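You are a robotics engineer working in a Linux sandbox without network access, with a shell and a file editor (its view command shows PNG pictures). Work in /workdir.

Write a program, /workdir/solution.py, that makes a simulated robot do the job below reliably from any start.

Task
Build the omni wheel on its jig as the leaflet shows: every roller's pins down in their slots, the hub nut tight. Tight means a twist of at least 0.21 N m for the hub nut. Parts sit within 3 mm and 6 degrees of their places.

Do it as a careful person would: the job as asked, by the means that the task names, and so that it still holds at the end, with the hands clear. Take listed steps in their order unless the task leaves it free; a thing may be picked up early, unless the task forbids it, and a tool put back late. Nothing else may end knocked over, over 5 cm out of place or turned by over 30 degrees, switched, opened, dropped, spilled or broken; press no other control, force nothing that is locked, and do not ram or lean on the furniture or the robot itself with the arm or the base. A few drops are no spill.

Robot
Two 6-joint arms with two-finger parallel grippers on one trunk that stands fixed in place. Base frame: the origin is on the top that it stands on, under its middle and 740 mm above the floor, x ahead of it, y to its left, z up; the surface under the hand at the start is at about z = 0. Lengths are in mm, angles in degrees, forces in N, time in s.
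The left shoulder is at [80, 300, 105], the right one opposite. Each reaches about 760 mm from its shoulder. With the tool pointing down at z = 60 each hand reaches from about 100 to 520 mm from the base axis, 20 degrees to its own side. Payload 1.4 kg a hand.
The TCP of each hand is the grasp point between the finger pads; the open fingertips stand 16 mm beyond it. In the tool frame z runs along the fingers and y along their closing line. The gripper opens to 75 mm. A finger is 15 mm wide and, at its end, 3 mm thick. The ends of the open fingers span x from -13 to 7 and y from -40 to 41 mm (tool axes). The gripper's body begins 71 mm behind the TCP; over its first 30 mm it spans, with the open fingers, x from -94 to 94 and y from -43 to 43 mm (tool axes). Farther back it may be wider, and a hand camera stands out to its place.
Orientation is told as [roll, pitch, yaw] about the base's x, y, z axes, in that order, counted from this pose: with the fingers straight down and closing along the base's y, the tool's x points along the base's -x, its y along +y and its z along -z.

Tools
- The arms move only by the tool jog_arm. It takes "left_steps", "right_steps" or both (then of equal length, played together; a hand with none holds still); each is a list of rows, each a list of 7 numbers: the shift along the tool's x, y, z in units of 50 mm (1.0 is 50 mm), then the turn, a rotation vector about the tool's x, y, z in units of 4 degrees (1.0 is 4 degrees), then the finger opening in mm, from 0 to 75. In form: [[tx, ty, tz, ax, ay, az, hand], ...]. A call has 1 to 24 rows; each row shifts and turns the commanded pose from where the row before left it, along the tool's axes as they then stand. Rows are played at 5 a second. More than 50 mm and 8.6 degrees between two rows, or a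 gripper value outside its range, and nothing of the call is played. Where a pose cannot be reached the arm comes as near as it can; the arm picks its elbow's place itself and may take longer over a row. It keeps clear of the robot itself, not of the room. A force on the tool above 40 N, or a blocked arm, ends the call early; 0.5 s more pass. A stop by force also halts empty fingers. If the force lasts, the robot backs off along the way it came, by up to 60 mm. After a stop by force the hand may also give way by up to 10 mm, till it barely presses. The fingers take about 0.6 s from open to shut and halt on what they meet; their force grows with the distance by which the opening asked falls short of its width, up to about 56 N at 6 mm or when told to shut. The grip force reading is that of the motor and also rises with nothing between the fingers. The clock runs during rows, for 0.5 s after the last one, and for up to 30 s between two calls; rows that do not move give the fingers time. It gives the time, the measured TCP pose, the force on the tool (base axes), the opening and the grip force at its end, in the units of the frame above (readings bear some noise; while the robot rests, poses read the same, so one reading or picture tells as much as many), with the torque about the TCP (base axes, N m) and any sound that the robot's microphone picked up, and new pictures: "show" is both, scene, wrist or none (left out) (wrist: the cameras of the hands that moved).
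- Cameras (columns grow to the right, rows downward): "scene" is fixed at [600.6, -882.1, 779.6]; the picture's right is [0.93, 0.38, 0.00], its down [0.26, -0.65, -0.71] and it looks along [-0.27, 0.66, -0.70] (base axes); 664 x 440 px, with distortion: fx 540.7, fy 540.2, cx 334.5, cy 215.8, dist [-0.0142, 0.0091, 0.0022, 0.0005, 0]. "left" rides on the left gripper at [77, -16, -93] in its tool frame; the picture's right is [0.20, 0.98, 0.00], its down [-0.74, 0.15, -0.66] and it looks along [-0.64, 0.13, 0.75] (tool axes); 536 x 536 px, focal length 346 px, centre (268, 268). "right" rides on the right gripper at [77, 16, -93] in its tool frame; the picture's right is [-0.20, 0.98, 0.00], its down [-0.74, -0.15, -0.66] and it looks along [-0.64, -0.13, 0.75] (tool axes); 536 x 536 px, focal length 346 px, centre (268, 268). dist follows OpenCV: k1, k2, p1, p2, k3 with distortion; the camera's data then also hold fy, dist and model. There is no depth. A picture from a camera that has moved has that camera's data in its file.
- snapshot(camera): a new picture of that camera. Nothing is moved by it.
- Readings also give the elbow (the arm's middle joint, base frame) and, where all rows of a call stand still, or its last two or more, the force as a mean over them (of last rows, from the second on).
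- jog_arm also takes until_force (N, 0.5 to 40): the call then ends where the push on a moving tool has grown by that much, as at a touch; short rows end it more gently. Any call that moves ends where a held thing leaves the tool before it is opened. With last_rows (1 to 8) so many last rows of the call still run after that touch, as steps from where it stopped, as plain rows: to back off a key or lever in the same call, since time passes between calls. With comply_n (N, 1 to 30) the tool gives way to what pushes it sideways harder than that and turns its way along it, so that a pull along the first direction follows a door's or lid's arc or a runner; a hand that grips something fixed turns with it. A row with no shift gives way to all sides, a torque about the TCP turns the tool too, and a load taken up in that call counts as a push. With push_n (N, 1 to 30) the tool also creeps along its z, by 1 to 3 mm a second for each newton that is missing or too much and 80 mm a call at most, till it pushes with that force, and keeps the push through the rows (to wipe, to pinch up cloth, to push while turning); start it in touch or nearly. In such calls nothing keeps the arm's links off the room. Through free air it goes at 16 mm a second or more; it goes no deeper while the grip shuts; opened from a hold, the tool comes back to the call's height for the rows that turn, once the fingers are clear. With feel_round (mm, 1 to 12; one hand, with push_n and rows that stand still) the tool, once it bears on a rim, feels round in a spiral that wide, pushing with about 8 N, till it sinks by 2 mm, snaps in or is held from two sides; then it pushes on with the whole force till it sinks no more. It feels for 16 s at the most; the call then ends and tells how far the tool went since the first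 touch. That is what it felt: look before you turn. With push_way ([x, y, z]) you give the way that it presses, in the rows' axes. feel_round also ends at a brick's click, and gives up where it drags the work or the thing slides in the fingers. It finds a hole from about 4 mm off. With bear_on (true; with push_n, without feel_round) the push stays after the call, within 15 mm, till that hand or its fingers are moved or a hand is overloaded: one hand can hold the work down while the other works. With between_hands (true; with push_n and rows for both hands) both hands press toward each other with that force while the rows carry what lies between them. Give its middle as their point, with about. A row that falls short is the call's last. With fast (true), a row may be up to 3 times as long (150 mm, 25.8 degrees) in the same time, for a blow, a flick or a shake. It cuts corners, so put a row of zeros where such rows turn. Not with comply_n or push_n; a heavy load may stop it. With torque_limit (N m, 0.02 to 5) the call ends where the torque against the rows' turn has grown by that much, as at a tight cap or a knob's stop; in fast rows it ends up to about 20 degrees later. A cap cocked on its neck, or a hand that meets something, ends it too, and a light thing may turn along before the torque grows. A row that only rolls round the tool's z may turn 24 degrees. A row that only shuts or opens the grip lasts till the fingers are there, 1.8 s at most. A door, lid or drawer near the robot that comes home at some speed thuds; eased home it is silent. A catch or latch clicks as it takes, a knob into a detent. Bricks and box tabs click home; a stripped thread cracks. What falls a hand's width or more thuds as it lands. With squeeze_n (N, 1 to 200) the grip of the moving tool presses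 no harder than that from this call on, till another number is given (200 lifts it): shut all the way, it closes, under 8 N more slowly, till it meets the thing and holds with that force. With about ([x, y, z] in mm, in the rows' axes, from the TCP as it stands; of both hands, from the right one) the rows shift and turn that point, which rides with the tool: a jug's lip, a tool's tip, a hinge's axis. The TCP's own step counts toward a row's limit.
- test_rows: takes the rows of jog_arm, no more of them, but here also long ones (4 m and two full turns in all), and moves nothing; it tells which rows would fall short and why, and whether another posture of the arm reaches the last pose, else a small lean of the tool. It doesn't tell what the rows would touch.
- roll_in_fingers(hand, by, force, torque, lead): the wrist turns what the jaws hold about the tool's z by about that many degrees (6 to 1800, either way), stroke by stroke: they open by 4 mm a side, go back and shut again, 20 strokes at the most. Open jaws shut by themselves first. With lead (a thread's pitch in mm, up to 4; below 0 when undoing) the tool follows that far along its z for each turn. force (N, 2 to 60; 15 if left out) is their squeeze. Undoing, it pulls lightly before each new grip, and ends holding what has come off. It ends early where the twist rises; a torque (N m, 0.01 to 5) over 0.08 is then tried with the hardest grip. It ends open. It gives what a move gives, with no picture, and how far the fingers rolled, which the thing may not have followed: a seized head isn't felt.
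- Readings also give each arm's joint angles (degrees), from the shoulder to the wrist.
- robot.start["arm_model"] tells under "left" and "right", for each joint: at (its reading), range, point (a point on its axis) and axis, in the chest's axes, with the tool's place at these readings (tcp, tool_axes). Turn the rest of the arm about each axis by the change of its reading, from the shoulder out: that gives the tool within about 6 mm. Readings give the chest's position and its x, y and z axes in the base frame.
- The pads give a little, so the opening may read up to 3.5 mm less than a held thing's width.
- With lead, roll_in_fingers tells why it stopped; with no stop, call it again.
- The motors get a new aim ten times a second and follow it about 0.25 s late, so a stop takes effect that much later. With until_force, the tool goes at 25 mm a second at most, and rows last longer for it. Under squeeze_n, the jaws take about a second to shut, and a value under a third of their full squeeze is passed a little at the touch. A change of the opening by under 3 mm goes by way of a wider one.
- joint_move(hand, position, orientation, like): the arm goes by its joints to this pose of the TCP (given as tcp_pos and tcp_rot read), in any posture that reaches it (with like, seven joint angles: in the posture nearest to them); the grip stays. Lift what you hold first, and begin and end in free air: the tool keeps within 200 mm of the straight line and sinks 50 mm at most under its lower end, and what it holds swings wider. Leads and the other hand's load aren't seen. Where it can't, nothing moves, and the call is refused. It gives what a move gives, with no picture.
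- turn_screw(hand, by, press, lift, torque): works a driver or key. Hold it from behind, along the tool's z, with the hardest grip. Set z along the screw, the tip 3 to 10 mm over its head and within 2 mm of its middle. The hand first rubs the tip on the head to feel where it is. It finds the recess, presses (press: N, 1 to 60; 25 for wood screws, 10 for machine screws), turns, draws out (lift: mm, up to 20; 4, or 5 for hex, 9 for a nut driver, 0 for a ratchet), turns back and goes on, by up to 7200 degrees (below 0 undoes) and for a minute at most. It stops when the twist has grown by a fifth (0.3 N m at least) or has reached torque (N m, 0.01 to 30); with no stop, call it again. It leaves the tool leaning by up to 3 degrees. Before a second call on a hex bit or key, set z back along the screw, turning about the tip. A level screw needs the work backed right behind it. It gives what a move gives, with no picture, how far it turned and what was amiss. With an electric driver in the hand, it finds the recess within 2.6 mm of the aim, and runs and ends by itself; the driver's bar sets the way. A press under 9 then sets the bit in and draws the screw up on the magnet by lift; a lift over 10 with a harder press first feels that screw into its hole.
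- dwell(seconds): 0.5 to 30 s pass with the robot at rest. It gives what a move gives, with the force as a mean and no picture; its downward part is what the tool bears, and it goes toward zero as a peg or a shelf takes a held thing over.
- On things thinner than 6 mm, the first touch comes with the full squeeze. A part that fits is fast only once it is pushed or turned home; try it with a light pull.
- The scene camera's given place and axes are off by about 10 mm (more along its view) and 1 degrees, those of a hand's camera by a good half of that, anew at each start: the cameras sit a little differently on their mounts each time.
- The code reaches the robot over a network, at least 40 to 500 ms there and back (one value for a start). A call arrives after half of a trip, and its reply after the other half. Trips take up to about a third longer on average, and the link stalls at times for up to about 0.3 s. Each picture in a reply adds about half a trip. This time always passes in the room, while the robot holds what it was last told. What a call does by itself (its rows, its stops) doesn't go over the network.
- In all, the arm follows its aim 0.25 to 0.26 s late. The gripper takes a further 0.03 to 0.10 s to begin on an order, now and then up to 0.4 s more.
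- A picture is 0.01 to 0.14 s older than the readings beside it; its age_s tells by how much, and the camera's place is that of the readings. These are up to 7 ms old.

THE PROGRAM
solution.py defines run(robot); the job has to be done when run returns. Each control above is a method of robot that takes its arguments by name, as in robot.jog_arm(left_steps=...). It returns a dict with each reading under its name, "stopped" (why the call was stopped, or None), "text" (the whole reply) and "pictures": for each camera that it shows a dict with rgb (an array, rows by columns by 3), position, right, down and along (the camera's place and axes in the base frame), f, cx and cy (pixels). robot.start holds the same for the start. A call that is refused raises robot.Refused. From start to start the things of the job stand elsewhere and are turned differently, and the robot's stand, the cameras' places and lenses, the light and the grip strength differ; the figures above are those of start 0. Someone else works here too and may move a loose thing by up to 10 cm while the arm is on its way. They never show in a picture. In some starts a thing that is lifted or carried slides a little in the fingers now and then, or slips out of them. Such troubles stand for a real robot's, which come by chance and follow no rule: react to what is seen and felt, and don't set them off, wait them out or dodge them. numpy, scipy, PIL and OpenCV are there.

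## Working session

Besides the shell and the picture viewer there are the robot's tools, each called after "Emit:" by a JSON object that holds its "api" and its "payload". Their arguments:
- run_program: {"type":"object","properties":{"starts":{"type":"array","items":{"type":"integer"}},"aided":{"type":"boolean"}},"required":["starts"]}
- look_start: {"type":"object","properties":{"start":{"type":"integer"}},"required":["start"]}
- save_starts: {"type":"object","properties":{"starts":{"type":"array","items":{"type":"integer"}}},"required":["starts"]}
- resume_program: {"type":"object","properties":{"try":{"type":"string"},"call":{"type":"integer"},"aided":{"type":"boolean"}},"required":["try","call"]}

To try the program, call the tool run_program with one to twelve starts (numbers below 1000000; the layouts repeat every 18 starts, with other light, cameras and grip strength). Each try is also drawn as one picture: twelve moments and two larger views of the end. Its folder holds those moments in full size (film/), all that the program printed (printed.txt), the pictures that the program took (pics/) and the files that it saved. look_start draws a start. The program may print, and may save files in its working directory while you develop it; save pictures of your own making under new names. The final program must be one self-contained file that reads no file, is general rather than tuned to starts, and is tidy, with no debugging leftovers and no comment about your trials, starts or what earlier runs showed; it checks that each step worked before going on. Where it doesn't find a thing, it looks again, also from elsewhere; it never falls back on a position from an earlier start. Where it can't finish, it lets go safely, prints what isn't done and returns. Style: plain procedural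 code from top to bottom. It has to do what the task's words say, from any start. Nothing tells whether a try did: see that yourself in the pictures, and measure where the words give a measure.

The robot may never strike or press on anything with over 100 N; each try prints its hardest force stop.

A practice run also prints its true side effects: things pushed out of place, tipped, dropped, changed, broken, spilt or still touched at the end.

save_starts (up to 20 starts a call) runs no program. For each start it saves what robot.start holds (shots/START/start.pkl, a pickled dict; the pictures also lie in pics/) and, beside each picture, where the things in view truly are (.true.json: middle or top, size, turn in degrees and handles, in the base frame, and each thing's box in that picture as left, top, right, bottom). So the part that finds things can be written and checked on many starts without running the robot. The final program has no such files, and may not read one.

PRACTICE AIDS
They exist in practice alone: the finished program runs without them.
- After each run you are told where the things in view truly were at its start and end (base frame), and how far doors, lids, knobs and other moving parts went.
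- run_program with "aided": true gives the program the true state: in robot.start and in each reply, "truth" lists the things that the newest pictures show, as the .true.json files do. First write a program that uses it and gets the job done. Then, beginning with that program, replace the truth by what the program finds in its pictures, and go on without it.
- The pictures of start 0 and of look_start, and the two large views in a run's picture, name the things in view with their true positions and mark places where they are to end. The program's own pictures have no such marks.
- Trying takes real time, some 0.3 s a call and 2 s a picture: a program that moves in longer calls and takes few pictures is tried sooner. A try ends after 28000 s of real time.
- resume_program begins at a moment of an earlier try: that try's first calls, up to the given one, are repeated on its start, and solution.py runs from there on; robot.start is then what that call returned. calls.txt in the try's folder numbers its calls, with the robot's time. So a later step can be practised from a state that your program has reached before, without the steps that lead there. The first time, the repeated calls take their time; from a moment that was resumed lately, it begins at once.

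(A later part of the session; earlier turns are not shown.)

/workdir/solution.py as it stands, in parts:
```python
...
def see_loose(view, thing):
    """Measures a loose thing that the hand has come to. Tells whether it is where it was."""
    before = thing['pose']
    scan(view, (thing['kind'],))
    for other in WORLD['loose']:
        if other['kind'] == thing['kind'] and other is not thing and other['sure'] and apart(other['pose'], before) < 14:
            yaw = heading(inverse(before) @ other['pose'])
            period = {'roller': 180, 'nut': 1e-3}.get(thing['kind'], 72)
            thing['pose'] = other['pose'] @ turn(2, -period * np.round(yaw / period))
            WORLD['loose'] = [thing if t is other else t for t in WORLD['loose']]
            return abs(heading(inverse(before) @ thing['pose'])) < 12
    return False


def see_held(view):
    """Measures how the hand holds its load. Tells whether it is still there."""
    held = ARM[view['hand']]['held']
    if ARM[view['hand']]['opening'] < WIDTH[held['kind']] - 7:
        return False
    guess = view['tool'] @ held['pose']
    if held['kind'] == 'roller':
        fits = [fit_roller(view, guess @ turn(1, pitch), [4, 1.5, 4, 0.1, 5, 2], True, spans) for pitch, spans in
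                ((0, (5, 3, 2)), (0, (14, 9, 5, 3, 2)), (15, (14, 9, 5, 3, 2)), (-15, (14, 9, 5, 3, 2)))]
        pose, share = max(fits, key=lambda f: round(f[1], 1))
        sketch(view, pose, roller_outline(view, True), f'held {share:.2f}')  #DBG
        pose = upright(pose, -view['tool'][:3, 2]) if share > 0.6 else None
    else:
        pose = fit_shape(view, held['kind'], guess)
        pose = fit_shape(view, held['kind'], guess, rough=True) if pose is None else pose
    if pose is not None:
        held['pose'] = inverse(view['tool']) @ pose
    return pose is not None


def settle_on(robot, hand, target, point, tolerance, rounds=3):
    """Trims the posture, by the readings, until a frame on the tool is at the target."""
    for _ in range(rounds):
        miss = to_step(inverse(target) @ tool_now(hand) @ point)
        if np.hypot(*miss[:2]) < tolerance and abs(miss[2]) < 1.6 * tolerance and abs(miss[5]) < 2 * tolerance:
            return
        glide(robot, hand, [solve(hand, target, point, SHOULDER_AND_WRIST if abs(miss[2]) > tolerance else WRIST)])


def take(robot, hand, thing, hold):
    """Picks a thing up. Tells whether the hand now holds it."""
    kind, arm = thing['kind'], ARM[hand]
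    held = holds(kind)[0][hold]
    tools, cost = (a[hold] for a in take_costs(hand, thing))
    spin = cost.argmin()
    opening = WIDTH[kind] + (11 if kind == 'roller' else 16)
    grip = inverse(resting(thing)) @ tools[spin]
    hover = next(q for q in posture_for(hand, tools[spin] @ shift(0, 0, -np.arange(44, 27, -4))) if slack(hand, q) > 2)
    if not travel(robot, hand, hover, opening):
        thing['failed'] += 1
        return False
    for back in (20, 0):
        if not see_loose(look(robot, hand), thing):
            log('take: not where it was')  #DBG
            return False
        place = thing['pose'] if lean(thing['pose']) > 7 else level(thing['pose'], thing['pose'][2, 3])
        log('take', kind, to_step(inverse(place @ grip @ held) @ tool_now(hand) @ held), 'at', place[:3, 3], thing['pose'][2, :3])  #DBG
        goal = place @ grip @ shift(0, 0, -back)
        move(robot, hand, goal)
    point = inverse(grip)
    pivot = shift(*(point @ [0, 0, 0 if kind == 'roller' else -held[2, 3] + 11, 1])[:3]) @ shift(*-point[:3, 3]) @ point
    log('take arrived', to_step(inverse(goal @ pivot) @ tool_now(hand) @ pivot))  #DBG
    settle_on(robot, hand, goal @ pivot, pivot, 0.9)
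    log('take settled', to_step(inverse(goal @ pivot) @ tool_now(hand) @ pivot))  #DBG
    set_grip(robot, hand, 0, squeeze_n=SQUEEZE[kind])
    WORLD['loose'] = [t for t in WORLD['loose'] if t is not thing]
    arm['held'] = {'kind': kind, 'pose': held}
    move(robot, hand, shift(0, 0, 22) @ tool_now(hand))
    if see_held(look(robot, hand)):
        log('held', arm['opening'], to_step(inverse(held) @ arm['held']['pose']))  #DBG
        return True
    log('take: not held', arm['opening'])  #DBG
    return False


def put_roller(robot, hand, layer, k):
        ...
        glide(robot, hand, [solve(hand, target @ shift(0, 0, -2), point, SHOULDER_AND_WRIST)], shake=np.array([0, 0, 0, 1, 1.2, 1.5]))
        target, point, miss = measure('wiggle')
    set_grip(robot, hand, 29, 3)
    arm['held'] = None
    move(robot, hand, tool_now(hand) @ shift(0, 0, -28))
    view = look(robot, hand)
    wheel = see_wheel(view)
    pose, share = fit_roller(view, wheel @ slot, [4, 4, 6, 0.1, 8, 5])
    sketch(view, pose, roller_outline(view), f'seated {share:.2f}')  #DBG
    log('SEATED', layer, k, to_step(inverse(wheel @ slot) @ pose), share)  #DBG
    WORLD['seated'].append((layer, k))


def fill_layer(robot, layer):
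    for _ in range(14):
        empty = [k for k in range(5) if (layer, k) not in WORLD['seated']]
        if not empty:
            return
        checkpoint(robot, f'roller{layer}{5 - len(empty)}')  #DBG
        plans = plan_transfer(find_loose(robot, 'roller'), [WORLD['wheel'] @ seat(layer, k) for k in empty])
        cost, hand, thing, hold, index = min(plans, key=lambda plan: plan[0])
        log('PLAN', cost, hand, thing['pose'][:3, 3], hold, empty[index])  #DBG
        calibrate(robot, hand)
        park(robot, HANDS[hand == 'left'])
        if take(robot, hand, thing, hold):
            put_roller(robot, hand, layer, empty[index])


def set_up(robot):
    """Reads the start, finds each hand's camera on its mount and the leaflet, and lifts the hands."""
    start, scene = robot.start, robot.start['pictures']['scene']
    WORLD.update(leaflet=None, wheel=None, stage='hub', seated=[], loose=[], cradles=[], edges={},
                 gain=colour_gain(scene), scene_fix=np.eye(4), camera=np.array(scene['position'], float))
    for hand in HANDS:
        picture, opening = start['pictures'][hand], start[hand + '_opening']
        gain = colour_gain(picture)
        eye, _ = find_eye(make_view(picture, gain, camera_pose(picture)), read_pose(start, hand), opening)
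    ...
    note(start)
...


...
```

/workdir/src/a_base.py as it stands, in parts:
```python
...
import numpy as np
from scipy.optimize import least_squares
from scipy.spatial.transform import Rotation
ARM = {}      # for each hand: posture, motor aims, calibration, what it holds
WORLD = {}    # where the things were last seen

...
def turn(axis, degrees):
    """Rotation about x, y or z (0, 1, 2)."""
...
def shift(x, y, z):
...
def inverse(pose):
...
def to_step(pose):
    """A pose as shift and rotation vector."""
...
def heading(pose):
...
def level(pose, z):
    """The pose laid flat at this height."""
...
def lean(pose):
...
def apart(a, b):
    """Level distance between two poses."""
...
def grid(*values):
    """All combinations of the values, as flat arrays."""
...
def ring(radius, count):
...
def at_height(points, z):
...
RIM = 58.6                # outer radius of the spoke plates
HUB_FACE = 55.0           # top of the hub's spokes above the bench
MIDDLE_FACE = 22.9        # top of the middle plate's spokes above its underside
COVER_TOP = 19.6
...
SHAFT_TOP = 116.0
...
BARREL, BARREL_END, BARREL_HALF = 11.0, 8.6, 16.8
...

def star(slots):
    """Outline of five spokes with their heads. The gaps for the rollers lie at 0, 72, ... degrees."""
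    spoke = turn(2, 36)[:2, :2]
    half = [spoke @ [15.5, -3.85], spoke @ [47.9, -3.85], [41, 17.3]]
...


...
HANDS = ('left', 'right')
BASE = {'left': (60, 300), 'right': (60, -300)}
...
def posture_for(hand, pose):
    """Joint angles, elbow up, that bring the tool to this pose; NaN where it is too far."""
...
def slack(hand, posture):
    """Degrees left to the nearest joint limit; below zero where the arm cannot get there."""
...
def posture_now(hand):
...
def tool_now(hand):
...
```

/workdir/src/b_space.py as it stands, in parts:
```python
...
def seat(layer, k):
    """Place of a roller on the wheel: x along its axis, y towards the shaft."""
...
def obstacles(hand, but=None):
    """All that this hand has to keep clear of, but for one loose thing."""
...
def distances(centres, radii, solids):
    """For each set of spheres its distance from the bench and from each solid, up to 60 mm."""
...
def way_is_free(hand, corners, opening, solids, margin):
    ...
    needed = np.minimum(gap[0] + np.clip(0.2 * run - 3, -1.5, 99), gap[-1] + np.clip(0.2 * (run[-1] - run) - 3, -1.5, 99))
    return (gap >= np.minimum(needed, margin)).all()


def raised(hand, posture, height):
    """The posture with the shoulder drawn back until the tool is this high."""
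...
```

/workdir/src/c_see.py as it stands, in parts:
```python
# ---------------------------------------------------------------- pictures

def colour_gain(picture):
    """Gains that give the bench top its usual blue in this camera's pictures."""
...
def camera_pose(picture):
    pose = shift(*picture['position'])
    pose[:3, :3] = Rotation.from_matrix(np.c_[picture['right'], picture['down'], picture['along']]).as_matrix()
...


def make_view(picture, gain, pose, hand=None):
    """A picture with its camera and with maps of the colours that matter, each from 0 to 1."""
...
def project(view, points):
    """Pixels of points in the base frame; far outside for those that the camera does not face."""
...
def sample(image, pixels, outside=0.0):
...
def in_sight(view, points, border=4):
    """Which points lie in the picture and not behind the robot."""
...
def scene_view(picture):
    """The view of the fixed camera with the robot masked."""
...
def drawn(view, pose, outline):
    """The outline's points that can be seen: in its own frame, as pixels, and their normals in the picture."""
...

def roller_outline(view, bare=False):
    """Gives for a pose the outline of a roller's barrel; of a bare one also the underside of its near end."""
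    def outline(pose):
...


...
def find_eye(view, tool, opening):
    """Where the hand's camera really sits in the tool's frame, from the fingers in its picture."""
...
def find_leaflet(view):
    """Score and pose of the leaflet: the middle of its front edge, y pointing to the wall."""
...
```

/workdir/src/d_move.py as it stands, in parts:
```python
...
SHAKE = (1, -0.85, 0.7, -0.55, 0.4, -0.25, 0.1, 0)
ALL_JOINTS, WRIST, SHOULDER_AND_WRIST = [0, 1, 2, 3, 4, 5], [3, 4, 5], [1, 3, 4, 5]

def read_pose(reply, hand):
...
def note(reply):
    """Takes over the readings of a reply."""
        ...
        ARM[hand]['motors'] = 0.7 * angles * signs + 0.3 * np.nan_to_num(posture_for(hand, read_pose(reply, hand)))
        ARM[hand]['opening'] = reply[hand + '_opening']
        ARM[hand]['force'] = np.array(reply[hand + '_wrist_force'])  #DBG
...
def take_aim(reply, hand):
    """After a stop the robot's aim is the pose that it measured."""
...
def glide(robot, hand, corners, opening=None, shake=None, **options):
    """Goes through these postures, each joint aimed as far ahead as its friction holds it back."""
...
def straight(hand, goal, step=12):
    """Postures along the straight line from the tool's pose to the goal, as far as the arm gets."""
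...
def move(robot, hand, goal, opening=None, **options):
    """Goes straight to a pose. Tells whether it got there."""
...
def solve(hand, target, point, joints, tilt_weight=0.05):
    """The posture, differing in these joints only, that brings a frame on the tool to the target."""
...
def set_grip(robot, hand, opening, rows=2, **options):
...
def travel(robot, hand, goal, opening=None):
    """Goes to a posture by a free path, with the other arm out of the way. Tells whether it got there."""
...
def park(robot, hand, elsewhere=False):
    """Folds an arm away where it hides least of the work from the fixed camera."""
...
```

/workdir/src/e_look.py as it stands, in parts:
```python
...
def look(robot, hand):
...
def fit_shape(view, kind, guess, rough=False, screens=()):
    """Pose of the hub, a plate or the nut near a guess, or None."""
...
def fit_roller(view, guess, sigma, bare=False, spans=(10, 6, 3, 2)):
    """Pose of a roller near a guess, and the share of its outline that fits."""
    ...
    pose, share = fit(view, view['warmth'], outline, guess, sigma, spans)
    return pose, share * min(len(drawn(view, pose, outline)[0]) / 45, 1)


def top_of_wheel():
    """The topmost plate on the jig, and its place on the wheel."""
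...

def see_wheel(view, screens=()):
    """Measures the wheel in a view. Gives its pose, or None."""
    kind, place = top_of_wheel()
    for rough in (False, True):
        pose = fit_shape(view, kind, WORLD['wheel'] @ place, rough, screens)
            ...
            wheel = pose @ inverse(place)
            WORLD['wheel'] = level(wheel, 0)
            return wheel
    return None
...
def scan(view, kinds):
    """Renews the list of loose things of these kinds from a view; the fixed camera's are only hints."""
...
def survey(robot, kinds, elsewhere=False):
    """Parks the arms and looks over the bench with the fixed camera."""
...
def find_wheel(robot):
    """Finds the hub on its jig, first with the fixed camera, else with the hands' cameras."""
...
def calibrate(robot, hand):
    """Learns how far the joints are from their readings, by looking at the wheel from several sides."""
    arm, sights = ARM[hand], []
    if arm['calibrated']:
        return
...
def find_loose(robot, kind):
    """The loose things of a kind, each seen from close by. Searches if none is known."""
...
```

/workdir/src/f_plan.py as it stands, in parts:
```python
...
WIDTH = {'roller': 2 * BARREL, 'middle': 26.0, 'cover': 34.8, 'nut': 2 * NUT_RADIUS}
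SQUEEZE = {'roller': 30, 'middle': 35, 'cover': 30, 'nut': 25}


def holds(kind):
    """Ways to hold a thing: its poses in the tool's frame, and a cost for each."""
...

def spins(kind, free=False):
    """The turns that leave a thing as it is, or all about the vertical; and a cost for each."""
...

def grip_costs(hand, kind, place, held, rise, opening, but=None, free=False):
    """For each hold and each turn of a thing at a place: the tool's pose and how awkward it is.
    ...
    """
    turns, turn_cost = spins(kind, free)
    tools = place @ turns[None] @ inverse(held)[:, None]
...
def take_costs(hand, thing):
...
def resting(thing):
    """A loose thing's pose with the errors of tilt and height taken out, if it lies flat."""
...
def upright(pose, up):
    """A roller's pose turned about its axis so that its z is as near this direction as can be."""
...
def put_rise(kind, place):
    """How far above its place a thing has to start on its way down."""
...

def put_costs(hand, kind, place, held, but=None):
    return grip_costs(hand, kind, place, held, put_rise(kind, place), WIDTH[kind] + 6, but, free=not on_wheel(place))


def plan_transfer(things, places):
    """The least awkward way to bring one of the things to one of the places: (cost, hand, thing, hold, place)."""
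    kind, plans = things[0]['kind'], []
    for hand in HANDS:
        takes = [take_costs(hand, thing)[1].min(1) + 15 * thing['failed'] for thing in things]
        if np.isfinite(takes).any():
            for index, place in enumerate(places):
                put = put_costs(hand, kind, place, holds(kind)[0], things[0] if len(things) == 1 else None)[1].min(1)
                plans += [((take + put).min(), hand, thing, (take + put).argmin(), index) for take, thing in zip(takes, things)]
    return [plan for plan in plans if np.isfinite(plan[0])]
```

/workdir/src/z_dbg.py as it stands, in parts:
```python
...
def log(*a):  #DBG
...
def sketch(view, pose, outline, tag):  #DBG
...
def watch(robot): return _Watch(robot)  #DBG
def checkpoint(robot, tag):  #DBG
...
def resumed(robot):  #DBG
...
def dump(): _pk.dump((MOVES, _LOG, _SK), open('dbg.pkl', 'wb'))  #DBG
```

View /workdir/start0/pics/000_scene.png

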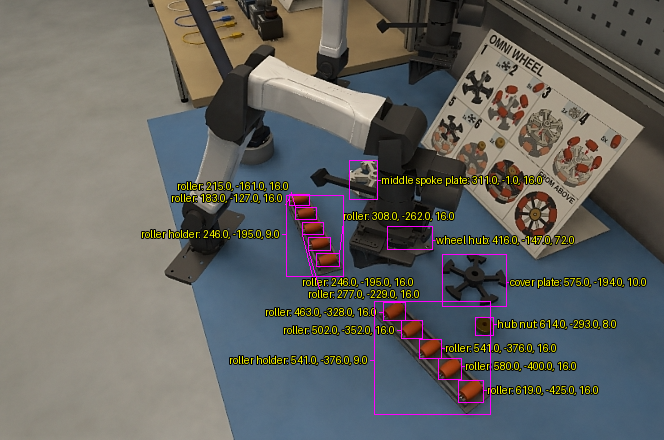

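```bash
cd /workdir; python3 - <<'E'
import re
p='src/f_plan.py';s=open(p).read()
a=s.index('def spins(');b=s.index('def grip_costs(')
s=s[:a]+'''def spins(kind):
    """The turns that leave a thing as it is, and a cost for each."""
    if kind == 'roller':
        yaw, roll = grid((0, 180), np.arange(-36, 37, 4))
        return turn(2, yaw) @ turn(0, roll), np.abs(roll) / 6
    yaw = np.arange(0, 360, 12.0 if kind == 'nut' else 72.0)
    return turn(2, yaw), np.zeros(len(yaw))


'''+s[b:]
s=s.replace("opening, but=None, free=False):","opening, but=None):").replace("spins(kind, free)","spins(kind)")
a=s.index('def put_costs(')
s=s[:a]+'''def put_costs(hand, kind, place, held, but=None):
    return grip_costs(hand, kind, place, held, put_rise(kind, place), WIDTH[kind] + 6, but)


def transfer_costs(things, places, but=None):
    """How awkward it is to bring each thing to each place, with each hand and hold."""
    kind = things[0]['kind']
    held = holds(kind)[0]
    costs = np.full((len(things), len(places), len(HANDS), len(held)), np.inf)
    for side, hand in enumerate(HANDS):
        takes = np.array([take_costs(hand, thing)[1].min(1) + 8 * thing['failed'] for thing in things])
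        if np.isfinite(takes).any():
            puts = np.array([put_costs(hand, kind, place, held, but)[1].min(1) for place in places])
            costs[:, :, side] = takes[:, None] + puts + ARM[hand]['parked']
    return costs


def bare_spots(view, kind):
    """Places where the fixed camera shows bare bench, with room to set down a thing of this kind."""
    radius = RIM if kind in ('middle', 'cover') else 25
    points = at_height(np.stack(grid(np.arange(40, 561, 45), np.arange(-640, 641, 45)), 1), 0)
    reach = np.min([np.linalg.norm(points[:, :2] - BASE[hand], axis=1) for hand in HANDS], 0)
    room = distances(points[:, None] + [0, 0, 10], np.array([radius]), obstacles('left') + obstacles('right'))[:, 1:].min(1)
    spots = []
    for point in points[(reach > 170) & (reach < 470) & (room > 22)]:
        patch = at_height(np.vstack([ring(radius + 25, 16), ring(radius / 2, 6)]) + point[:2], 0)
        if (in_sight(view, patch) * sample(view['bench'], project(view, patch))[0]).min() > 0.4:
            spots.append(shift(*point))
    spots = sorted(spots, key=lambda spot: apart(spot, WORLD['wheel']))[:36]
    if kind == 'roller':
        return [spot @ shift(0, 0, BARREL) @ turn(2, yaw) for spot in spots[:24] for yaw in (0, 60, 120)]
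    return spots
'''
open(p,'w').write(s)
p='src/a_base.py';s=open(p).read()
s=s.replace("from scipy.optimize import least_squares","from scipy.optimize import least_squares, linear_sum_assignment")
open(p,'w').write(s)
p='src/b_space.py';s=open(p).read()
s=s.replace("""    return (gap >= np.minimum(needed, margin)).all()""","""    margins = np.full(gap.shape[1], margin)
    margins[[0, len(solids) + 1]] += 25     # loose things may lie on the bench unseen
    return (gap >= np.minimum(needed, margins)).all()""")
open(p,'w').write(s)
p='src/c_see.py';s=open(p).read()
s=s.replace('''def roller_outline(view, bare=False):
    """Gives for a pose the outline of a roller's barrel; of a bare one also the underside of its near end."""''','''def roller_outline(view, bare=False):
    """Gives for a pose the outline of a roller's barrel; the near end by its underside if that is bare."""''')
open(p,'w').write(s)
p='src/e_look.py';s=open(p).read()
s=s.replace("return pose, share * min(len(drawn(view, pose, outline)[0]) / 45, 1)","return pose, share * min(len(drawn(view, pose, outline)[0]) / 36, 1)")
open(p,'w').write(s)
E
cat > src/g_job.py <<'E'
# ---------------------------------------------------------------- taking and putting

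def see_loose(view, thing):
    """Measures a loose thing that the hand has come to. Tells whether it is where it was."""
    before = thing['pose']
    scan(view, (thing['kind'],))
    for other in WORLD['loose']:
        if other['kind'] == thing['kind'] and other is not thing and other['sure'] and apart(other['pose'], before) < 14:
            yaw = heading(inverse(before) @ other['pose'])
            period = {'roller': 180, 'nut': 1e-3}.get(thing['kind'], 72)
            thing['pose'] = other['pose'] @ turn(2, -period * np.round(yaw / period))
            WORLD['loose'] = [thing if t is other else t for t in WORLD['loose']]
            return abs(heading(inverse(before) @ thing['pose'])) < 12
    return False


def holding(hand):
    return ARM[hand]['held'] is not None and ARM[hand]['opening'] > min(WIDTH[ARM[hand]['held']['kind']] - 7, 15)


def see_held(view, bare=True):
    """Measures how the hand holds its load. Tells whether it could."""
    held = ARM[view['hand']]['held']
    guess = view['tool'] @ held['pose']
    if held['kind'] == 'roller':
        fits = [fit_roller(view, guess @ turn(1, pitch), [4, 1.5, 4, 0.1, 5, 2], bare, spans) for pitch, spans in
                ((0, (5, 3, 2)), (0, (14, 9, 5, 3, 2)), (15, (14, 9, 5, 3, 2)), (-15, (14, 9, 5, 3, 2)))]
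        pose, share = max(fits, key=lambda f: round(f[1], 1))
        sketch(view, pose, roller_outline(view, bare), f'held {share:.2f}')  #DBG
        pose = upright(pose, -view['tool'][:3, 2]) if share > 0.6 else None
    else:
        pose = fit_shape(view, held['kind'], guess)
        pose = fit_shape(view, held['kind'], guess, rough=True) if pose is None else pose
    if pose is not None:
        held['pose'] = inverse(view['tool']) @ pose
    return pose is not None


def settle_on(robot, hand, target, point, tolerance, rounds=3):
    """Trims the posture, by the readings, until a frame on the tool is at the target."""
    for _ in range(rounds):
        miss = to_step(inverse(target) @ tool_now(hand) @ point)
        if np.hypot(*miss[:2]) < tolerance and abs(miss[2]) < 1.6 * tolerance and abs(miss[5]) < 2 * tolerance:
            return
        glide(robot, hand, [solve(hand, target, point, SHOULDER_AND_WRIST if abs(miss[2]) > tolerance else WRIST)])


def let_go(robot, hand, loose=True):
    """Opens the fingers and draws back along them. What they held is then to be looked for there."""
    held = ARM[hand]['held']
    if loose:
        WORLD['loose'].append({'kind': held['kind'], 'pose': tool_now(hand) @ held['pose'], 'sure': False, 'failed': 0})
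    set_grip(robot, hand, max(WIDTH[held['kind']], ARM[hand]['opening']) + 7, 3)
    ARM[hand]['held'] = None
    move(robot, hand, tool_now(hand) @ shift(0, 0, -28))


def take(robot, hand, thing, hold):
    """Picks a thing up. Tells whether the hand now holds it."""
    kind, arm = thing['kind'], ARM[hand]
    held = holds(kind)[0][hold]
    tools, cost = (a[hold] for a in take_costs(hand, thing))
    tool = tools[cost.argmin()]
    grip = inverse(resting(thing)) @ tool
    hover = next(q for q in posture_for(hand, tool @ shift(0, 0, -np.arange(44, 27, -4))) if slack(hand, q) > 2)
    thing['failed'] += 1
    if not travel(robot, hand, hover, WIDTH[kind] + (11 if kind == 'roller' else 16)):
        return False
    for back in (20, 0):
        if not see_loose(look(robot, hand), thing):
            log('take: not where it was')  #DBG
            return False
        place = thing['pose'] if lean(thing['pose']) > 7 else level(thing['pose'], thing['pose'][2, 3])
        log('take', kind, to_step(inverse(place @ grip @ held) @ tool_now(hand) @ held), 'at', place[:3, 3], thing['pose'][2, :3])  #DBG
        goal = place @ grip @ shift(0, 0, -back)
        move(robot, hand, goal)
    pinch = shift(*(goal @ [0, 0, 11, 1])[:3])
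    settle_on(robot, hand, pinch, inverse(goal) @ pinch, 0.9)
    log('take settled', to_step(inverse(place @ grip @ held) @ tool_now(hand) @ held))  #DBG
    set_grip(robot, hand, 0, squeeze_n=SQUEEZE[kind])
    WORLD['loose'] = [t for t in WORLD['loose'] if t is not thing]
    arm['held'] = {'kind': kind, 'pose': held}
    if holding(hand):
        move(robot, hand, shift(0, 0, 22) @ tool_now(hand))
    if holding(hand) and see_held(look(robot, hand)):
        log('held', arm['opening'], to_step(inverse(held) @ arm['held']['pose']))  #DBG
        return True
    log('take: not held', arm['opening'])  #DBG
    move(robot, hand, goal)
    let_go(robot, hand)
    return False


def carry_over(robot, hand, place):
    """Carries the load to above a place. Gives the turn with which it will go there, or None."""
    held = ARM[hand]['held']
    tools, cost = (a[0] for a in put_costs(hand, held['kind'], place, held['pose'][None]))
    for k in np.argsort(cost)[:3]:
        above = shift(0, 0, put_rise(held['kind'], place)) @ tools[k]
        if np.isfinite(cost[k]) and travel(robot, hand, posture_for(hand, above)) and holding(hand):
            return spins(held['kind'])[0][k]
    return None


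def set_down(robot, hand, places):
    """Lays the load on the bench, at the first of these places that the hand can bring it to."""
    held = ARM[hand]['held']
    for place in places:
        spin = carry_over(robot, hand, place) if holding(hand) else None
        if spin is not None:
            see_held(look(robot, hand))
            move(robot, hand, shift(0, 0, -2.5) @ place @ spin @ inverse(held['pose']))
            break
    let_go(robot, hand)


def measure(robot, hand, slot, bare=True):
    """Looks at the load and the wheel. Gives the load's target, its frame on the tool and how far it is off."""
    view, held = look(robot, hand), ARM[hand]['held']
    seen = holding(hand) and see_held(view, bare)
    load = view['tool'] @ held['pose']
    wheel = see_wheel(view, [(held['kind'], load)] * (held['kind'] != 'roller'))
    if wheel is None:
        wheel = WORLD['last seen']
    target = wheel @ slot
    if held['kind'] == 'roller':
        load = upright(load, target[:3, 2])
    miss = to_step(inverse(target) @ load)
    log('   miss', miss, 'held', seen, to_step(held['pose'])[:3], 'wheel', to_step(wheel), ARM[hand]['force'], ARM[hand]['opening'])  #DBG
    return target, inverse(view['tool']) @ load, miss


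def line_up(robot, hand, slot, height, tolerance):
    """Brings the load to this height right above its slot. Gives the last measurement."""
    for _ in range(6):
        target, point, miss = measure(robot, hand, slot)
        goal = target @ shift(0, 0, height)
        if not holding(hand):
            break
        if abs(miss[2] - height) > 5 or np.hypot(*miss[:2]) > 6 or np.hypot(*miss[3:5]) > 2.5:
            move(robot, hand, goal @ inverse(point))
        elif abs(miss[2] - height) > 2:
            glide(robot, hand, [solve(hand, goal, point, SHOULDER_AND_WRIST)], shake=TREMOR)
        elif np.hypot(*miss[:2]) > tolerance or abs(miss[5]) > 2 * tolerance:
            glide(robot, hand, [solve(hand, goal, point, WRIST)], shake=TREMOR)
        else:
            break
    return target, point, miss


def sink(robot, hand, slot, sight, height):
    """Lowers the load to this height, wiggling it if it catches. Gives the last measurement, or None."""
    for wiggle in (1, 1.5, 2):
        target, point, miss = sight
        goal = target @ shift(0, 0, height - 1.5 * (height == 0))
        if miss[2] - height > 14:
            glide(robot, hand, straight(hand, goal @ inverse(point), 6), shake=TREMOR * wiggle)
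        else:
            glide(robot, hand, [solve(hand, goal, point, SHOULDER_AND_WRIST)], shake=TREMOR * wiggle)
        log('  sink', height, wiggle)  #DBG
        sight = measure(robot, hand, slot, bare=False)
        if not holding(hand):
            break
        if sight[2][2] < height + (2.5 if height else 1.2):
            return sight
    return None


def mount(robot, hand, slot):
    """Lowers a roller or a plate onto its place on the wheel and lets go. Tells whether it got down."""
    kind = ARM[hand]['held']['kind']
    spin = carry_over(robot, hand, WORLD['wheel'] @ slot)
    if spin is None:
        return False
    slot = slot @ turn(2, heading(spin))
    over_shaft = SHAFT_TOP + 4 - slot[2, 3]
    stages = [(14, 0.45, (7, 0))] if kind == 'roller' else [(over_shaft, 0.8, (over_shaft - 14, over_shaft - 28)), (11, 0.6, (0,))]
    for clear, tolerance, heights in stages:
        for _ in range(3):
            sight = line_up(robot, hand, slot, clear, tolerance)
            for height in heights:
                sight = sight and holding(hand) and sink(robot, hand, slot, sight, height)
            if sight or not holding(hand):
                break
        if not sight:
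            return False
    let_go(robot, hand, loose=False)
    return True


def roller_is_seated(view, wheel, slot):
    """Whether the view shows a roller with both its pins down in these slots."""
    pose, share = fit_roller(view, wheel @ slot, [0.6, 0.6, 5, 0.1, 6, 1.5], spans=(8, 5, 3, 2))
    miss = to_step(inverse(wheel @ slot) @ pose)
    sketch(view, pose, roller_outline(view), f'seated {share:.2f}')  #DBG
    log('SEATED', miss, share)  #DBG
    return share > 0.5 and miss[2] + 0.35 * abs(miss[4]) < 3


def fetch(robot, kind, slots, later=()):
    """Takes a thing that suits one of the slots, leaving those that the later slots need.

    Gives the hand and the slot's index, or None if it has to be tried again.
    """
    things = find_loose(robot, kind)
    costs = transfer_costs(things, [WORLD['wheel'] @ slot for slot in [*slots, *later]], things[0] if kind != 'roller' else None)
    best = costs.min((2, 3))
    pairs = zip(*linear_sum_assignment(np.minimum(best, 200) - 1000 * (np.arange(best.shape[1]) < len(slots))))
    row, index = min((pair for pair in pairs if pair[1] < len(slots)), key=lambda pair: best[pair])
    thing, costs, spots = things[row], costs[row, index], None
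    log('PLAN', kind, costs.min(), thing['pose'][:3, 3], index)  #DBG
    if costs.min() > AWKWARD + 8 * thing['failed']:
        places = bare_spots(survey(robot, ()), kind)
        first = transfer_costs([thing], places, thing)[0]
        second = transfer_costs([dict(thing, pose=place) for place in places], [WORLD['wheel'] @ slots[index]], thing)[:, 0]
        total = first.min((1, 2)) + second.min((1, 2))
        log('RELAY', total.min(), places[total.argmin()][:3, 3])  #DBG
        if total.min() < costs.min() + 8 * thing['failed'] - 4:
            costs, spots = first[total.argmin()], [places[k] for k in np.argsort(total)]
    if not np.isfinite(costs.min()):
        raise RuntimeError(f'the {kind} is out of reach')
    side, hold = np.unravel_index(costs.argmin(), costs.shape)
    hand = HANDS[side]
    calibrate(robot, hand)
    park(robot, HANDS[1 - side])
    if not take(robot, hand, thing, hold):
        return None
    if spots is not None:
        return set_down(robot, hand, spots)
    return hand, index


def fill_layer(robot, layer):
    for _ in range(16):
        empty = [k for k in range(5) if (layer, k) not in WORLD['seated']]
        if not empty:
            return
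        checkpoint(robot, f'roller{layer}{5 - len(empty)}')  #DBG
        fetched = fetch(robot, 'roller', [seat(layer, k) for k in empty], [seat(1, k) for k in range(5 - 5 * layer)])
        if fetched:
            hand, index = fetched
            if not mount(robot, hand, seat(layer, empty[index])):
                raise RuntimeError('mount failed')
            view = look(robot, hand)
            wheel = see_wheel(view)
            roller_is_seated(view, wheel, seat(layer, empty[index]))
            WORLD['seated'].append((layer, empty[index]))


def add_plate(robot, kind):
    for _ in range(8):
        checkpoint(robot, kind)  #DBG
        fetched = fetch(robot, kind, [PLACES[kind]])
        if fetched:
            if not mount(robot, fetched[0], PLACES[kind]):
                raise RuntimeError('mount failed')
            WORLD['stage'] = kind
            wheel = see_wheel(look(robot, fetched[0]))
            log('PLATE', None if wheel is None else to_step(wheel))  #DBG
            return


def set_up(robot):
    """Reads the start, finds each hand's camera on its mount and the leaflet, and lifts the hands."""
    start, scene = robot.start, robot.start['pictures']['scene']
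    WORLD.update(leaflet=None, wheel=None, stage='hub', seated=[], loose=[], cradles=[], edges={},
                 gain=colour_gain(scene), scene_fix=np.eye(4), camera=np.array(scene['position'], float))
    for hand in HANDS:
        picture, opening = start['pictures'][hand], start[hand + '_opening']
        gain = colour_gain(picture)
        eye, _ = find_eye(make_view(picture, gain, camera_pose(picture)), read_pose(start, hand), opening)
        ARM[hand] = {'eye': eye, 'gain': gain, 'offset': np.zeros(6), 'grip': 75.0, 'held': None,
                     'parked': False, 'calibrated': False}
        take_aim(start, hand)
    note(start)
    WORLD['leaflet'] = find_leaflet(scene_view(scene))[1]
    for hand in HANDS:
        glide(robot, hand, [raised(hand, posture_now(hand), 175)])


def run(robot):
    set_up(robot)
    find_wheel(robot)
    fill_layer(robot, 0)
    add_plate(robot, 'middle')
    fill_layer(robot, 1)
    add_plate(robot, 'cover')
E
cat >> src/z_dbg.py <<'E'
def _skip(f, done):  #DBG
    return lambda *a: None if done(*a) else f(*a)  #DBG
_run = run  #DBG
def run(robot):  #DBG
    global set_up, find_wheel, add_plate  #DBG
    robot = watch(robot)  #DBG
    if resumed(robot):  #DBG
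        set_up = find_wheel = lambda r: None  #DBG
        add_plate = _skip(add_plate, lambda r, k: WORLD['stage'] in (k, 'cover'))  #DBG
    try:  #DBG
        _run(robot); checkpoint(robot, 'end')  #DBG
    finally: dump()  #DBG
E
python3 - <<'E'
p='/workdir/src/a_base.py';s=open(p).read()
s=s.replace('''

def star(slots):''','''
PLACES = {'hub': np.eye(4), 'middle': shift(0, 0, HUB_FACE) @ turn(2, 36),
          'cover': shift(0, 0, HUB_FACE + MIDDLE_FACE) @ turn(2, 36), 'nut': shift(0, 0, HUB_FACE + MIDDLE_FACE + COVER_TOP)}


def star(slots):''',1)
open(p,'w').write(s)
p='/workdir/src/e_look.py';s=open(p).read()
a=s.index('def top_of_wheel');b=s.index('def see_wheel')
s=s[:a]+s[b:]
s=s.replace("    kind, place = top_of_wheel()\n","    kind, place = WORLD['stage'], PLACES[WORLD['stage']]\n")
s=s.replace("            WORLD['wheel'] = level(wheel, 0)\n            return wheel","            WORLD['wheel'], WORLD['last seen'] = level(wheel, 0), wheel\n            return wheel")
open(p,'w').write(s)
p='/workdir/src/d_move.py';s=open(p).read()
s=s.replace("ALL_JOINTS, WRIST, SHOULDER_AND_WRIST = [0, 1, 2, 3, 4, 5], [3, 4, 5], [1, 3, 4, 5]","TREMOR = np.array([0, 0, 0, 0.7, 0.7, 0.8])               # a shake of the wrist that frees it from its friction\nWRIST, SHOULDER_AND_WRIST = [3, 4, 5], [1, 3, 4, 5]")
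open(p,'w').write(s)
p='/workdir/src/f_plan.py';s=open(p).read()
s=s.replace("'nut': 25}\n","'nut': 25}\nAWKWARD = 14              # a cost above which a thing had better be set down on the way and taken anew\n")
open(p,'w').write(s)
E
python3 w/build.py
```

```text
1525 lines
```

Emit:
{"api": "run_program", "payload": {"starts": [0,1,3,11]}}

```text
start 0: the program ran to its end; ended at 719 s after 398 calls; force stops 0; side effects: none; picture: runs/008_start0/film.png
truly, at the start (base frame, mm): middle spoke plate middle [311.0, -1.0, 16.0], turned 127.0 degrees; cover plate middle [575.0, -194.0, 10.0], turned -48.0 degrees; roller middle [183.0, -127.0, 16.0], turned -47.0 degrees; roller middle [215.0, -161.0, 16.0], turned -47.0 degrees; roller middle [246.0, -195.0, 16.0], turned -47.0 degrees; roller middle [277.0, -229.0, 16.0], turned -47.0 degrees; roller middle [308.0, -262.0, 16.0], turned -47.0 degrees; roller middle [463.0, -328.0, 16.0], turned -32.0 degrees; roller middle [502.0, -352.0, 16.0], turned -32.0 degrees; roller middle [541.0, -376.0, 16.0], turned -32.0 degrees; roller middle [580.0, -400.0, 16.0], turned -32.0 degrees; roller middle [619.0, -425.0, 16.0], turned -32.0 degrees; hub nut middle [614.0, -293.0, 8.0], turned 165.0 degrees; wheel hub middle [416.0, -147.0, 72.0], turned -45.0 degrees; roller holder middle [541.0, -376.0, 9.0], turned -32.0 degrees; roller holder middle [246.0, -195.0, 9.0], turned -47.0 degrees
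truly, at the end (base frame, mm): middle spoke plate middle [311.0, -1.0, 16.0], turned 127.0 degrees; cover plate middle [418.0, -150.0, 72.0], turned -48.0 degrees; roller middle [411.0, -100.0, 51.0], turned -84.0 degrees; roller middle [451.0, -185.0, 51.0], turned -47.0 degrees; roller middle [486.0, -249.0, 11.0], turned -146.0 degrees; roller middle [462.0, -129.0, 51.0], turned 24.0 degrees; roller middle [370.0, -138.0, 51.0], turned -12.0 degrees; roller middle [535.0, -58.0, 11.0], turned -11.0 degrees; roller middle [393.0, -192.0, 51.0], turned 60.0 degrees; roller middle [474.0, -194.0, 11.0], turned -33.0 degrees; roller middle [220.0, -55.0, 11.0], turned 122.0 degrees; roller middle [360.0, -107.0, 11.0], turned -71.0 degrees; hub nut middle [614.0, -293.0, 8.0], turned 165.0 degrees; wheel hub middle [416.0, -147.0, 72.0], turned -48.0 degrees; roller holder middle [246.0, -195.0, 9.0], turned -47.0 degrees; roller holder middle [539.0, -375.0, 9.0], turned -32.0 degrees

start 1: the program crashed; ended at 162 s after 79 calls; force stops 0; side effects: omni roller14 is still touched; picture: runs/008_start1/film.png
truly, at the start (base frame, mm): middle spoke plate middle [366.0, 158.0, 16.0], turned 132.0 degrees; cover plate middle [449.0, -333.0, 10.0], turned -2.0 degrees; roller middle [160.0, 67.0, 16.0], turned -93.0 degrees; roller middle [158.0, 21.0, 16.0], turned -93.0 degrees; roller middle [156.0, -25.0, 16.0], turned -93.0 degrees; roller middle [154.0, -71.0, 16.0], turned -93.0 degrees; roller middle [152.0, -117.0, 16.0], turned -93.0 degrees; roller middle [287.0, -324.0, 16.0], turned -86.0 degrees; roller middle [290.0, -370.0, 16.0], turned -86.0 degrees; roller middle [293.0, -416.0, 16.0], turned -86.0 degrees; roller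 middle [296.0, -462.0, 16.0], turned -86.0 degrees; roller middle [298.0, -507.0, 16.0], turned -86.0 degrees; hub nut middle [414.0, -501.0, 8.0], turned -162.0 degrees; wheel hub middle [340.0, -199.0, 72.0], turned -90.0 degrees; roller holder middle [293.0, -416.0, 9.0], turned -86.0 degrees; leaflet middle [621.0, -227.0, 133.0], turned -90.0 degrees
truly, at the end (base frame, mm): middle spoke plate middle [366.0, 158.0, 16.0], turned 132.0 degrees; cover plate middle [449.0, -333.0, 10.0], turned -2.0 degrees; roller middle [160.0, 67.0, 16.0], turned -93.0 degrees; roller middle [158.0, 21.0, 16.0], turned -93.0 degrees; roller middle [156.0, -25.0, 16.0], turned -93.0 degrees; roller middle [154.0, -71.0, 16.0], turned -93.0 degrees; roller middle [152.0, -117.0, 16.0], turned -93.0 degrees; roller middle [287.0, -324.0, 16.0], turned -87.0 degrees; roller middle [290.0, -370.0, 16.0], turned -87.0 degrees; roller middle [293.0, -416.0, 16.0], turned -87.0 degrees; roller middle [295.0, -462.0, 16.0], turned -87.0 degrees; roller middle [338.0, -251.0, 58.0], turned -91.0 degrees; hub nut middle [414.0, -501.0, 8.0], turned -162.0 degrees; wheel hub middle [339.0, -201.0, 74.0], turned -92.0 degrees; roller holder middle [293.0, -416.0, 9.0], turned -87.0 degrees; roller holder middle [156.0, -25.0, 9.0], turned -93.0 degrees
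Traceback (most recent call last):
  File "solution.py", line 1523, in run
    _run(robot); checkpoint(robot, 'end')  #DBG
    ~~~~^^^^^^^
  File "solution.py", line 1482, in run
    fill_layer(robot, 0)
    ~~~~~~~~~~^^^^^^^^^^
  File "solution.py", line 1441, in fill_layer
    raise RuntimeError('mount failed')
RuntimeError: mount failed

start 3: the program ran to its end; ended at 1143 s after 627 calls; force stops 0; side effects: none; picture: runs/008_start3/film.png
truly, at the start (base frame, mm): middle spoke plate middle [674.0, 277.0, 16.0], turned -129.0 degrees; cover plate middle [299.0, -38.0, 10.0], turned 24.0 degrees; roller middle [421.0, 325.0, 16.0], turned -145.0 degrees; roller middle [384.0, 298.0, 16.0], turned -145.0 degrees; roller middle [346.0, 272.0, 16.0], turned -145.0 degrees; roller middle [309.0, 245.0, 16.0], turned -145.0 degrees; roller middle [271.0, 219.0, 16.0], turned -145.0 degrees; roller middle [227.0, 163.0, 16.0], turned -133.0 degrees; roller middle [196.0, 129.0, 16.0], turned -133.0 degrees; roller middle [165.0, 96.0, 16.0], turned -133.0 degrees; roller middle [133.0, 62.0, 16.0], turned -133.0 degrees; roller middle [102.0, 28.0, 16.0], turned -133.0 degrees; hub nut middle [77.0, -89.0, 8.0], turned -26.0 degrees; roller holder middle [346.0, 272.0, 9.0], turned -145.0 degrees; wheel hub middle [383.0, 114.0, 72.0], turned -135.0 degrees; roller holder middle [165.0, 96.0, 9.0], turned -133.0 degrees
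truly, at the end (base frame, mm): middle spoke plate middle [674.0, 277.0, 16.0], turned -129.0 degrees; cover plate middle [384.0, 113.0, 78.0], turned 10.0 degrees; roller middle [404.0, 69.0, 51.0], turned -64.0 degrees; roller middle [390.0, 161.0, 51.0], turned -99.0 degrees; roller middle [426.0, 91.0, 69.0], turned 152.0 degrees; roller middle [356.0, 163.0, 65.0], turned -62.0 degrees; roller middle [339.0, 135.0, 51.0], turned 153.0 degrees; roller middle [430.0, 120.0, 51.0], turned -171.0 degrees; roller middle [519.0, 15.0, 11.0], turned 61.0 degrees; roller middle [347.0, 78.0, 51.0], turned -135.0 degrees; roller middle [170.0, 36.0, 11.0], turned -148.0 degrees; roller middle [102.0, 33.0, 16.0], turned -132.0 degrees; hub nut middle [77.0, -89.0, 8.0], turned -26.0 degrees; wheel hub middle [383.0, 114.0, 72.0], turned -135.0 degrees; roller holder middle [346.0, 278.0, 9.0], turned -145.0 degrees; roller holder middle [164.0, 102.0, 9.0], turned -132.0 degrees

start 11: the program crashed; ended at 452 s after 245 calls; force stops 0; side effects: none; picture: runs/008_start11/film.png
truly, at the start (base frame, mm): middle spoke plate middle [317.0, 79.0, 16.0], turned -59.0 degrees; cover plate middle [549.0, -252.0, 10.0], turned -8.0 degrees; roller middle [88.0, 39.0, 16.0], turned -44.0 degrees; roller middle [121.0, 7.0, 16.0], turned -44.0 degrees; roller middle [154.0, -25.0, 16.0], turned -44.0 degrees; roller middle [187.0, -57.0, 16.0], turned -44.0 degrees; roller middle [220.0, -89.0, 16.0], turned -44.0 degrees; roller middle [364.0, -275.0, 16.0], turned -44.0 degrees; roller middle [397.0, -306.0, 16.0], turned -44.0 degrees; roller middle [430.0, -338.0, 16.0], turned -44.0 degrees; roller middle [464.0, -370.0, 16.0], turned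 -44.0 degrees; roller middle [497.0, -401.0, 16.0], turned -44.0 degrees; hub nut middle [500.0, -62.0, 8.0], turned -52.0 degrees; roller holder middle [430.0, -338.0, 9.0], turned -44.0 degrees; wheel hub middle [381.0, -112.0, 72.0], turned -45.0 degrees; roller holder middle [154.0, -25.0, 9.0], turned -44.0 degrees
truly, at the end (base frame, mm): middle spoke plate middle [317.0, 79.0, 16.0], turned -59.0 degrees; cover plate middle [549.0, -252.0, 10.0], turned -8.0 degrees; roller middle [87.0, 37.0, 16.0], turned -44.0 degrees; roller middle [359.0, -157.0, 52.0], turned -117.0 degrees; roller middle [154.0, -26.0, 16.0], turned -44.0 degrees; roller middle [333.0, -106.0, 51.0], turned -10.0 degrees; roller middle [220.0, -91.0, 16.0], turned -44.0 degrees; roller middle [398.0, -135.0, 62.0], turned 78.0 degrees; roller middle [397.0, -307.0, 16.0], turned -43.0 degrees; roller middle [425.0, -92.0, 51.0], turned 27.0 degrees; roller middle [374.0, -65.0, 51.0], turned -82.0 degrees; roller middle [415.0, -148.0, 52.0], turned -45.0 degrees; hub nut middle [500.0, -62.0, 8.0], turned -52.0 degrees; wheel hub middle [381.0, -112.0, 72.0], turned -45.0 degrees; roller holder middle [431.0, -339.0, 9.0], turned -43.0 degrees; roller holder middle [154.0, -27.0, 9.0], turned -44.0 degrees
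Traceback (most recent call last):
  File "solution.py", line 1523, in run
    _run(robot); checkpoint(robot, 'end')  #DBG
    ~~~~^^^^^^^
  File "solution.py", line 1484, in run
    fill_layer(robot, 1)
    ~~~~~~~~~~^^^^^^^^^^
  File "solution.py", line 1444, in fill_layer
    roller_is_seated(view, wheel, seat(layer, empty[index]))
    ~~~~~~~~~~~~~~~~^^^^^^^^^^^^^^^^^^^^^^^^^^^^^^^^^^^^^^^^
  File "solution.py", line 1391, in roller_is_seated
    pose, share = fit_roller(view, wheel @ slot, [0.6, 0.6, 5, 0.1, 6, 1.5], spans=(8, 5, 3, 2))
                                   ~~~~~~^~~~~~
ValueError: matmul: Input operand 0 does not have enough dimensions (has 0, gufunc core with signature (n?,k),(k,m?)->(n?,m?) requires 1)
```

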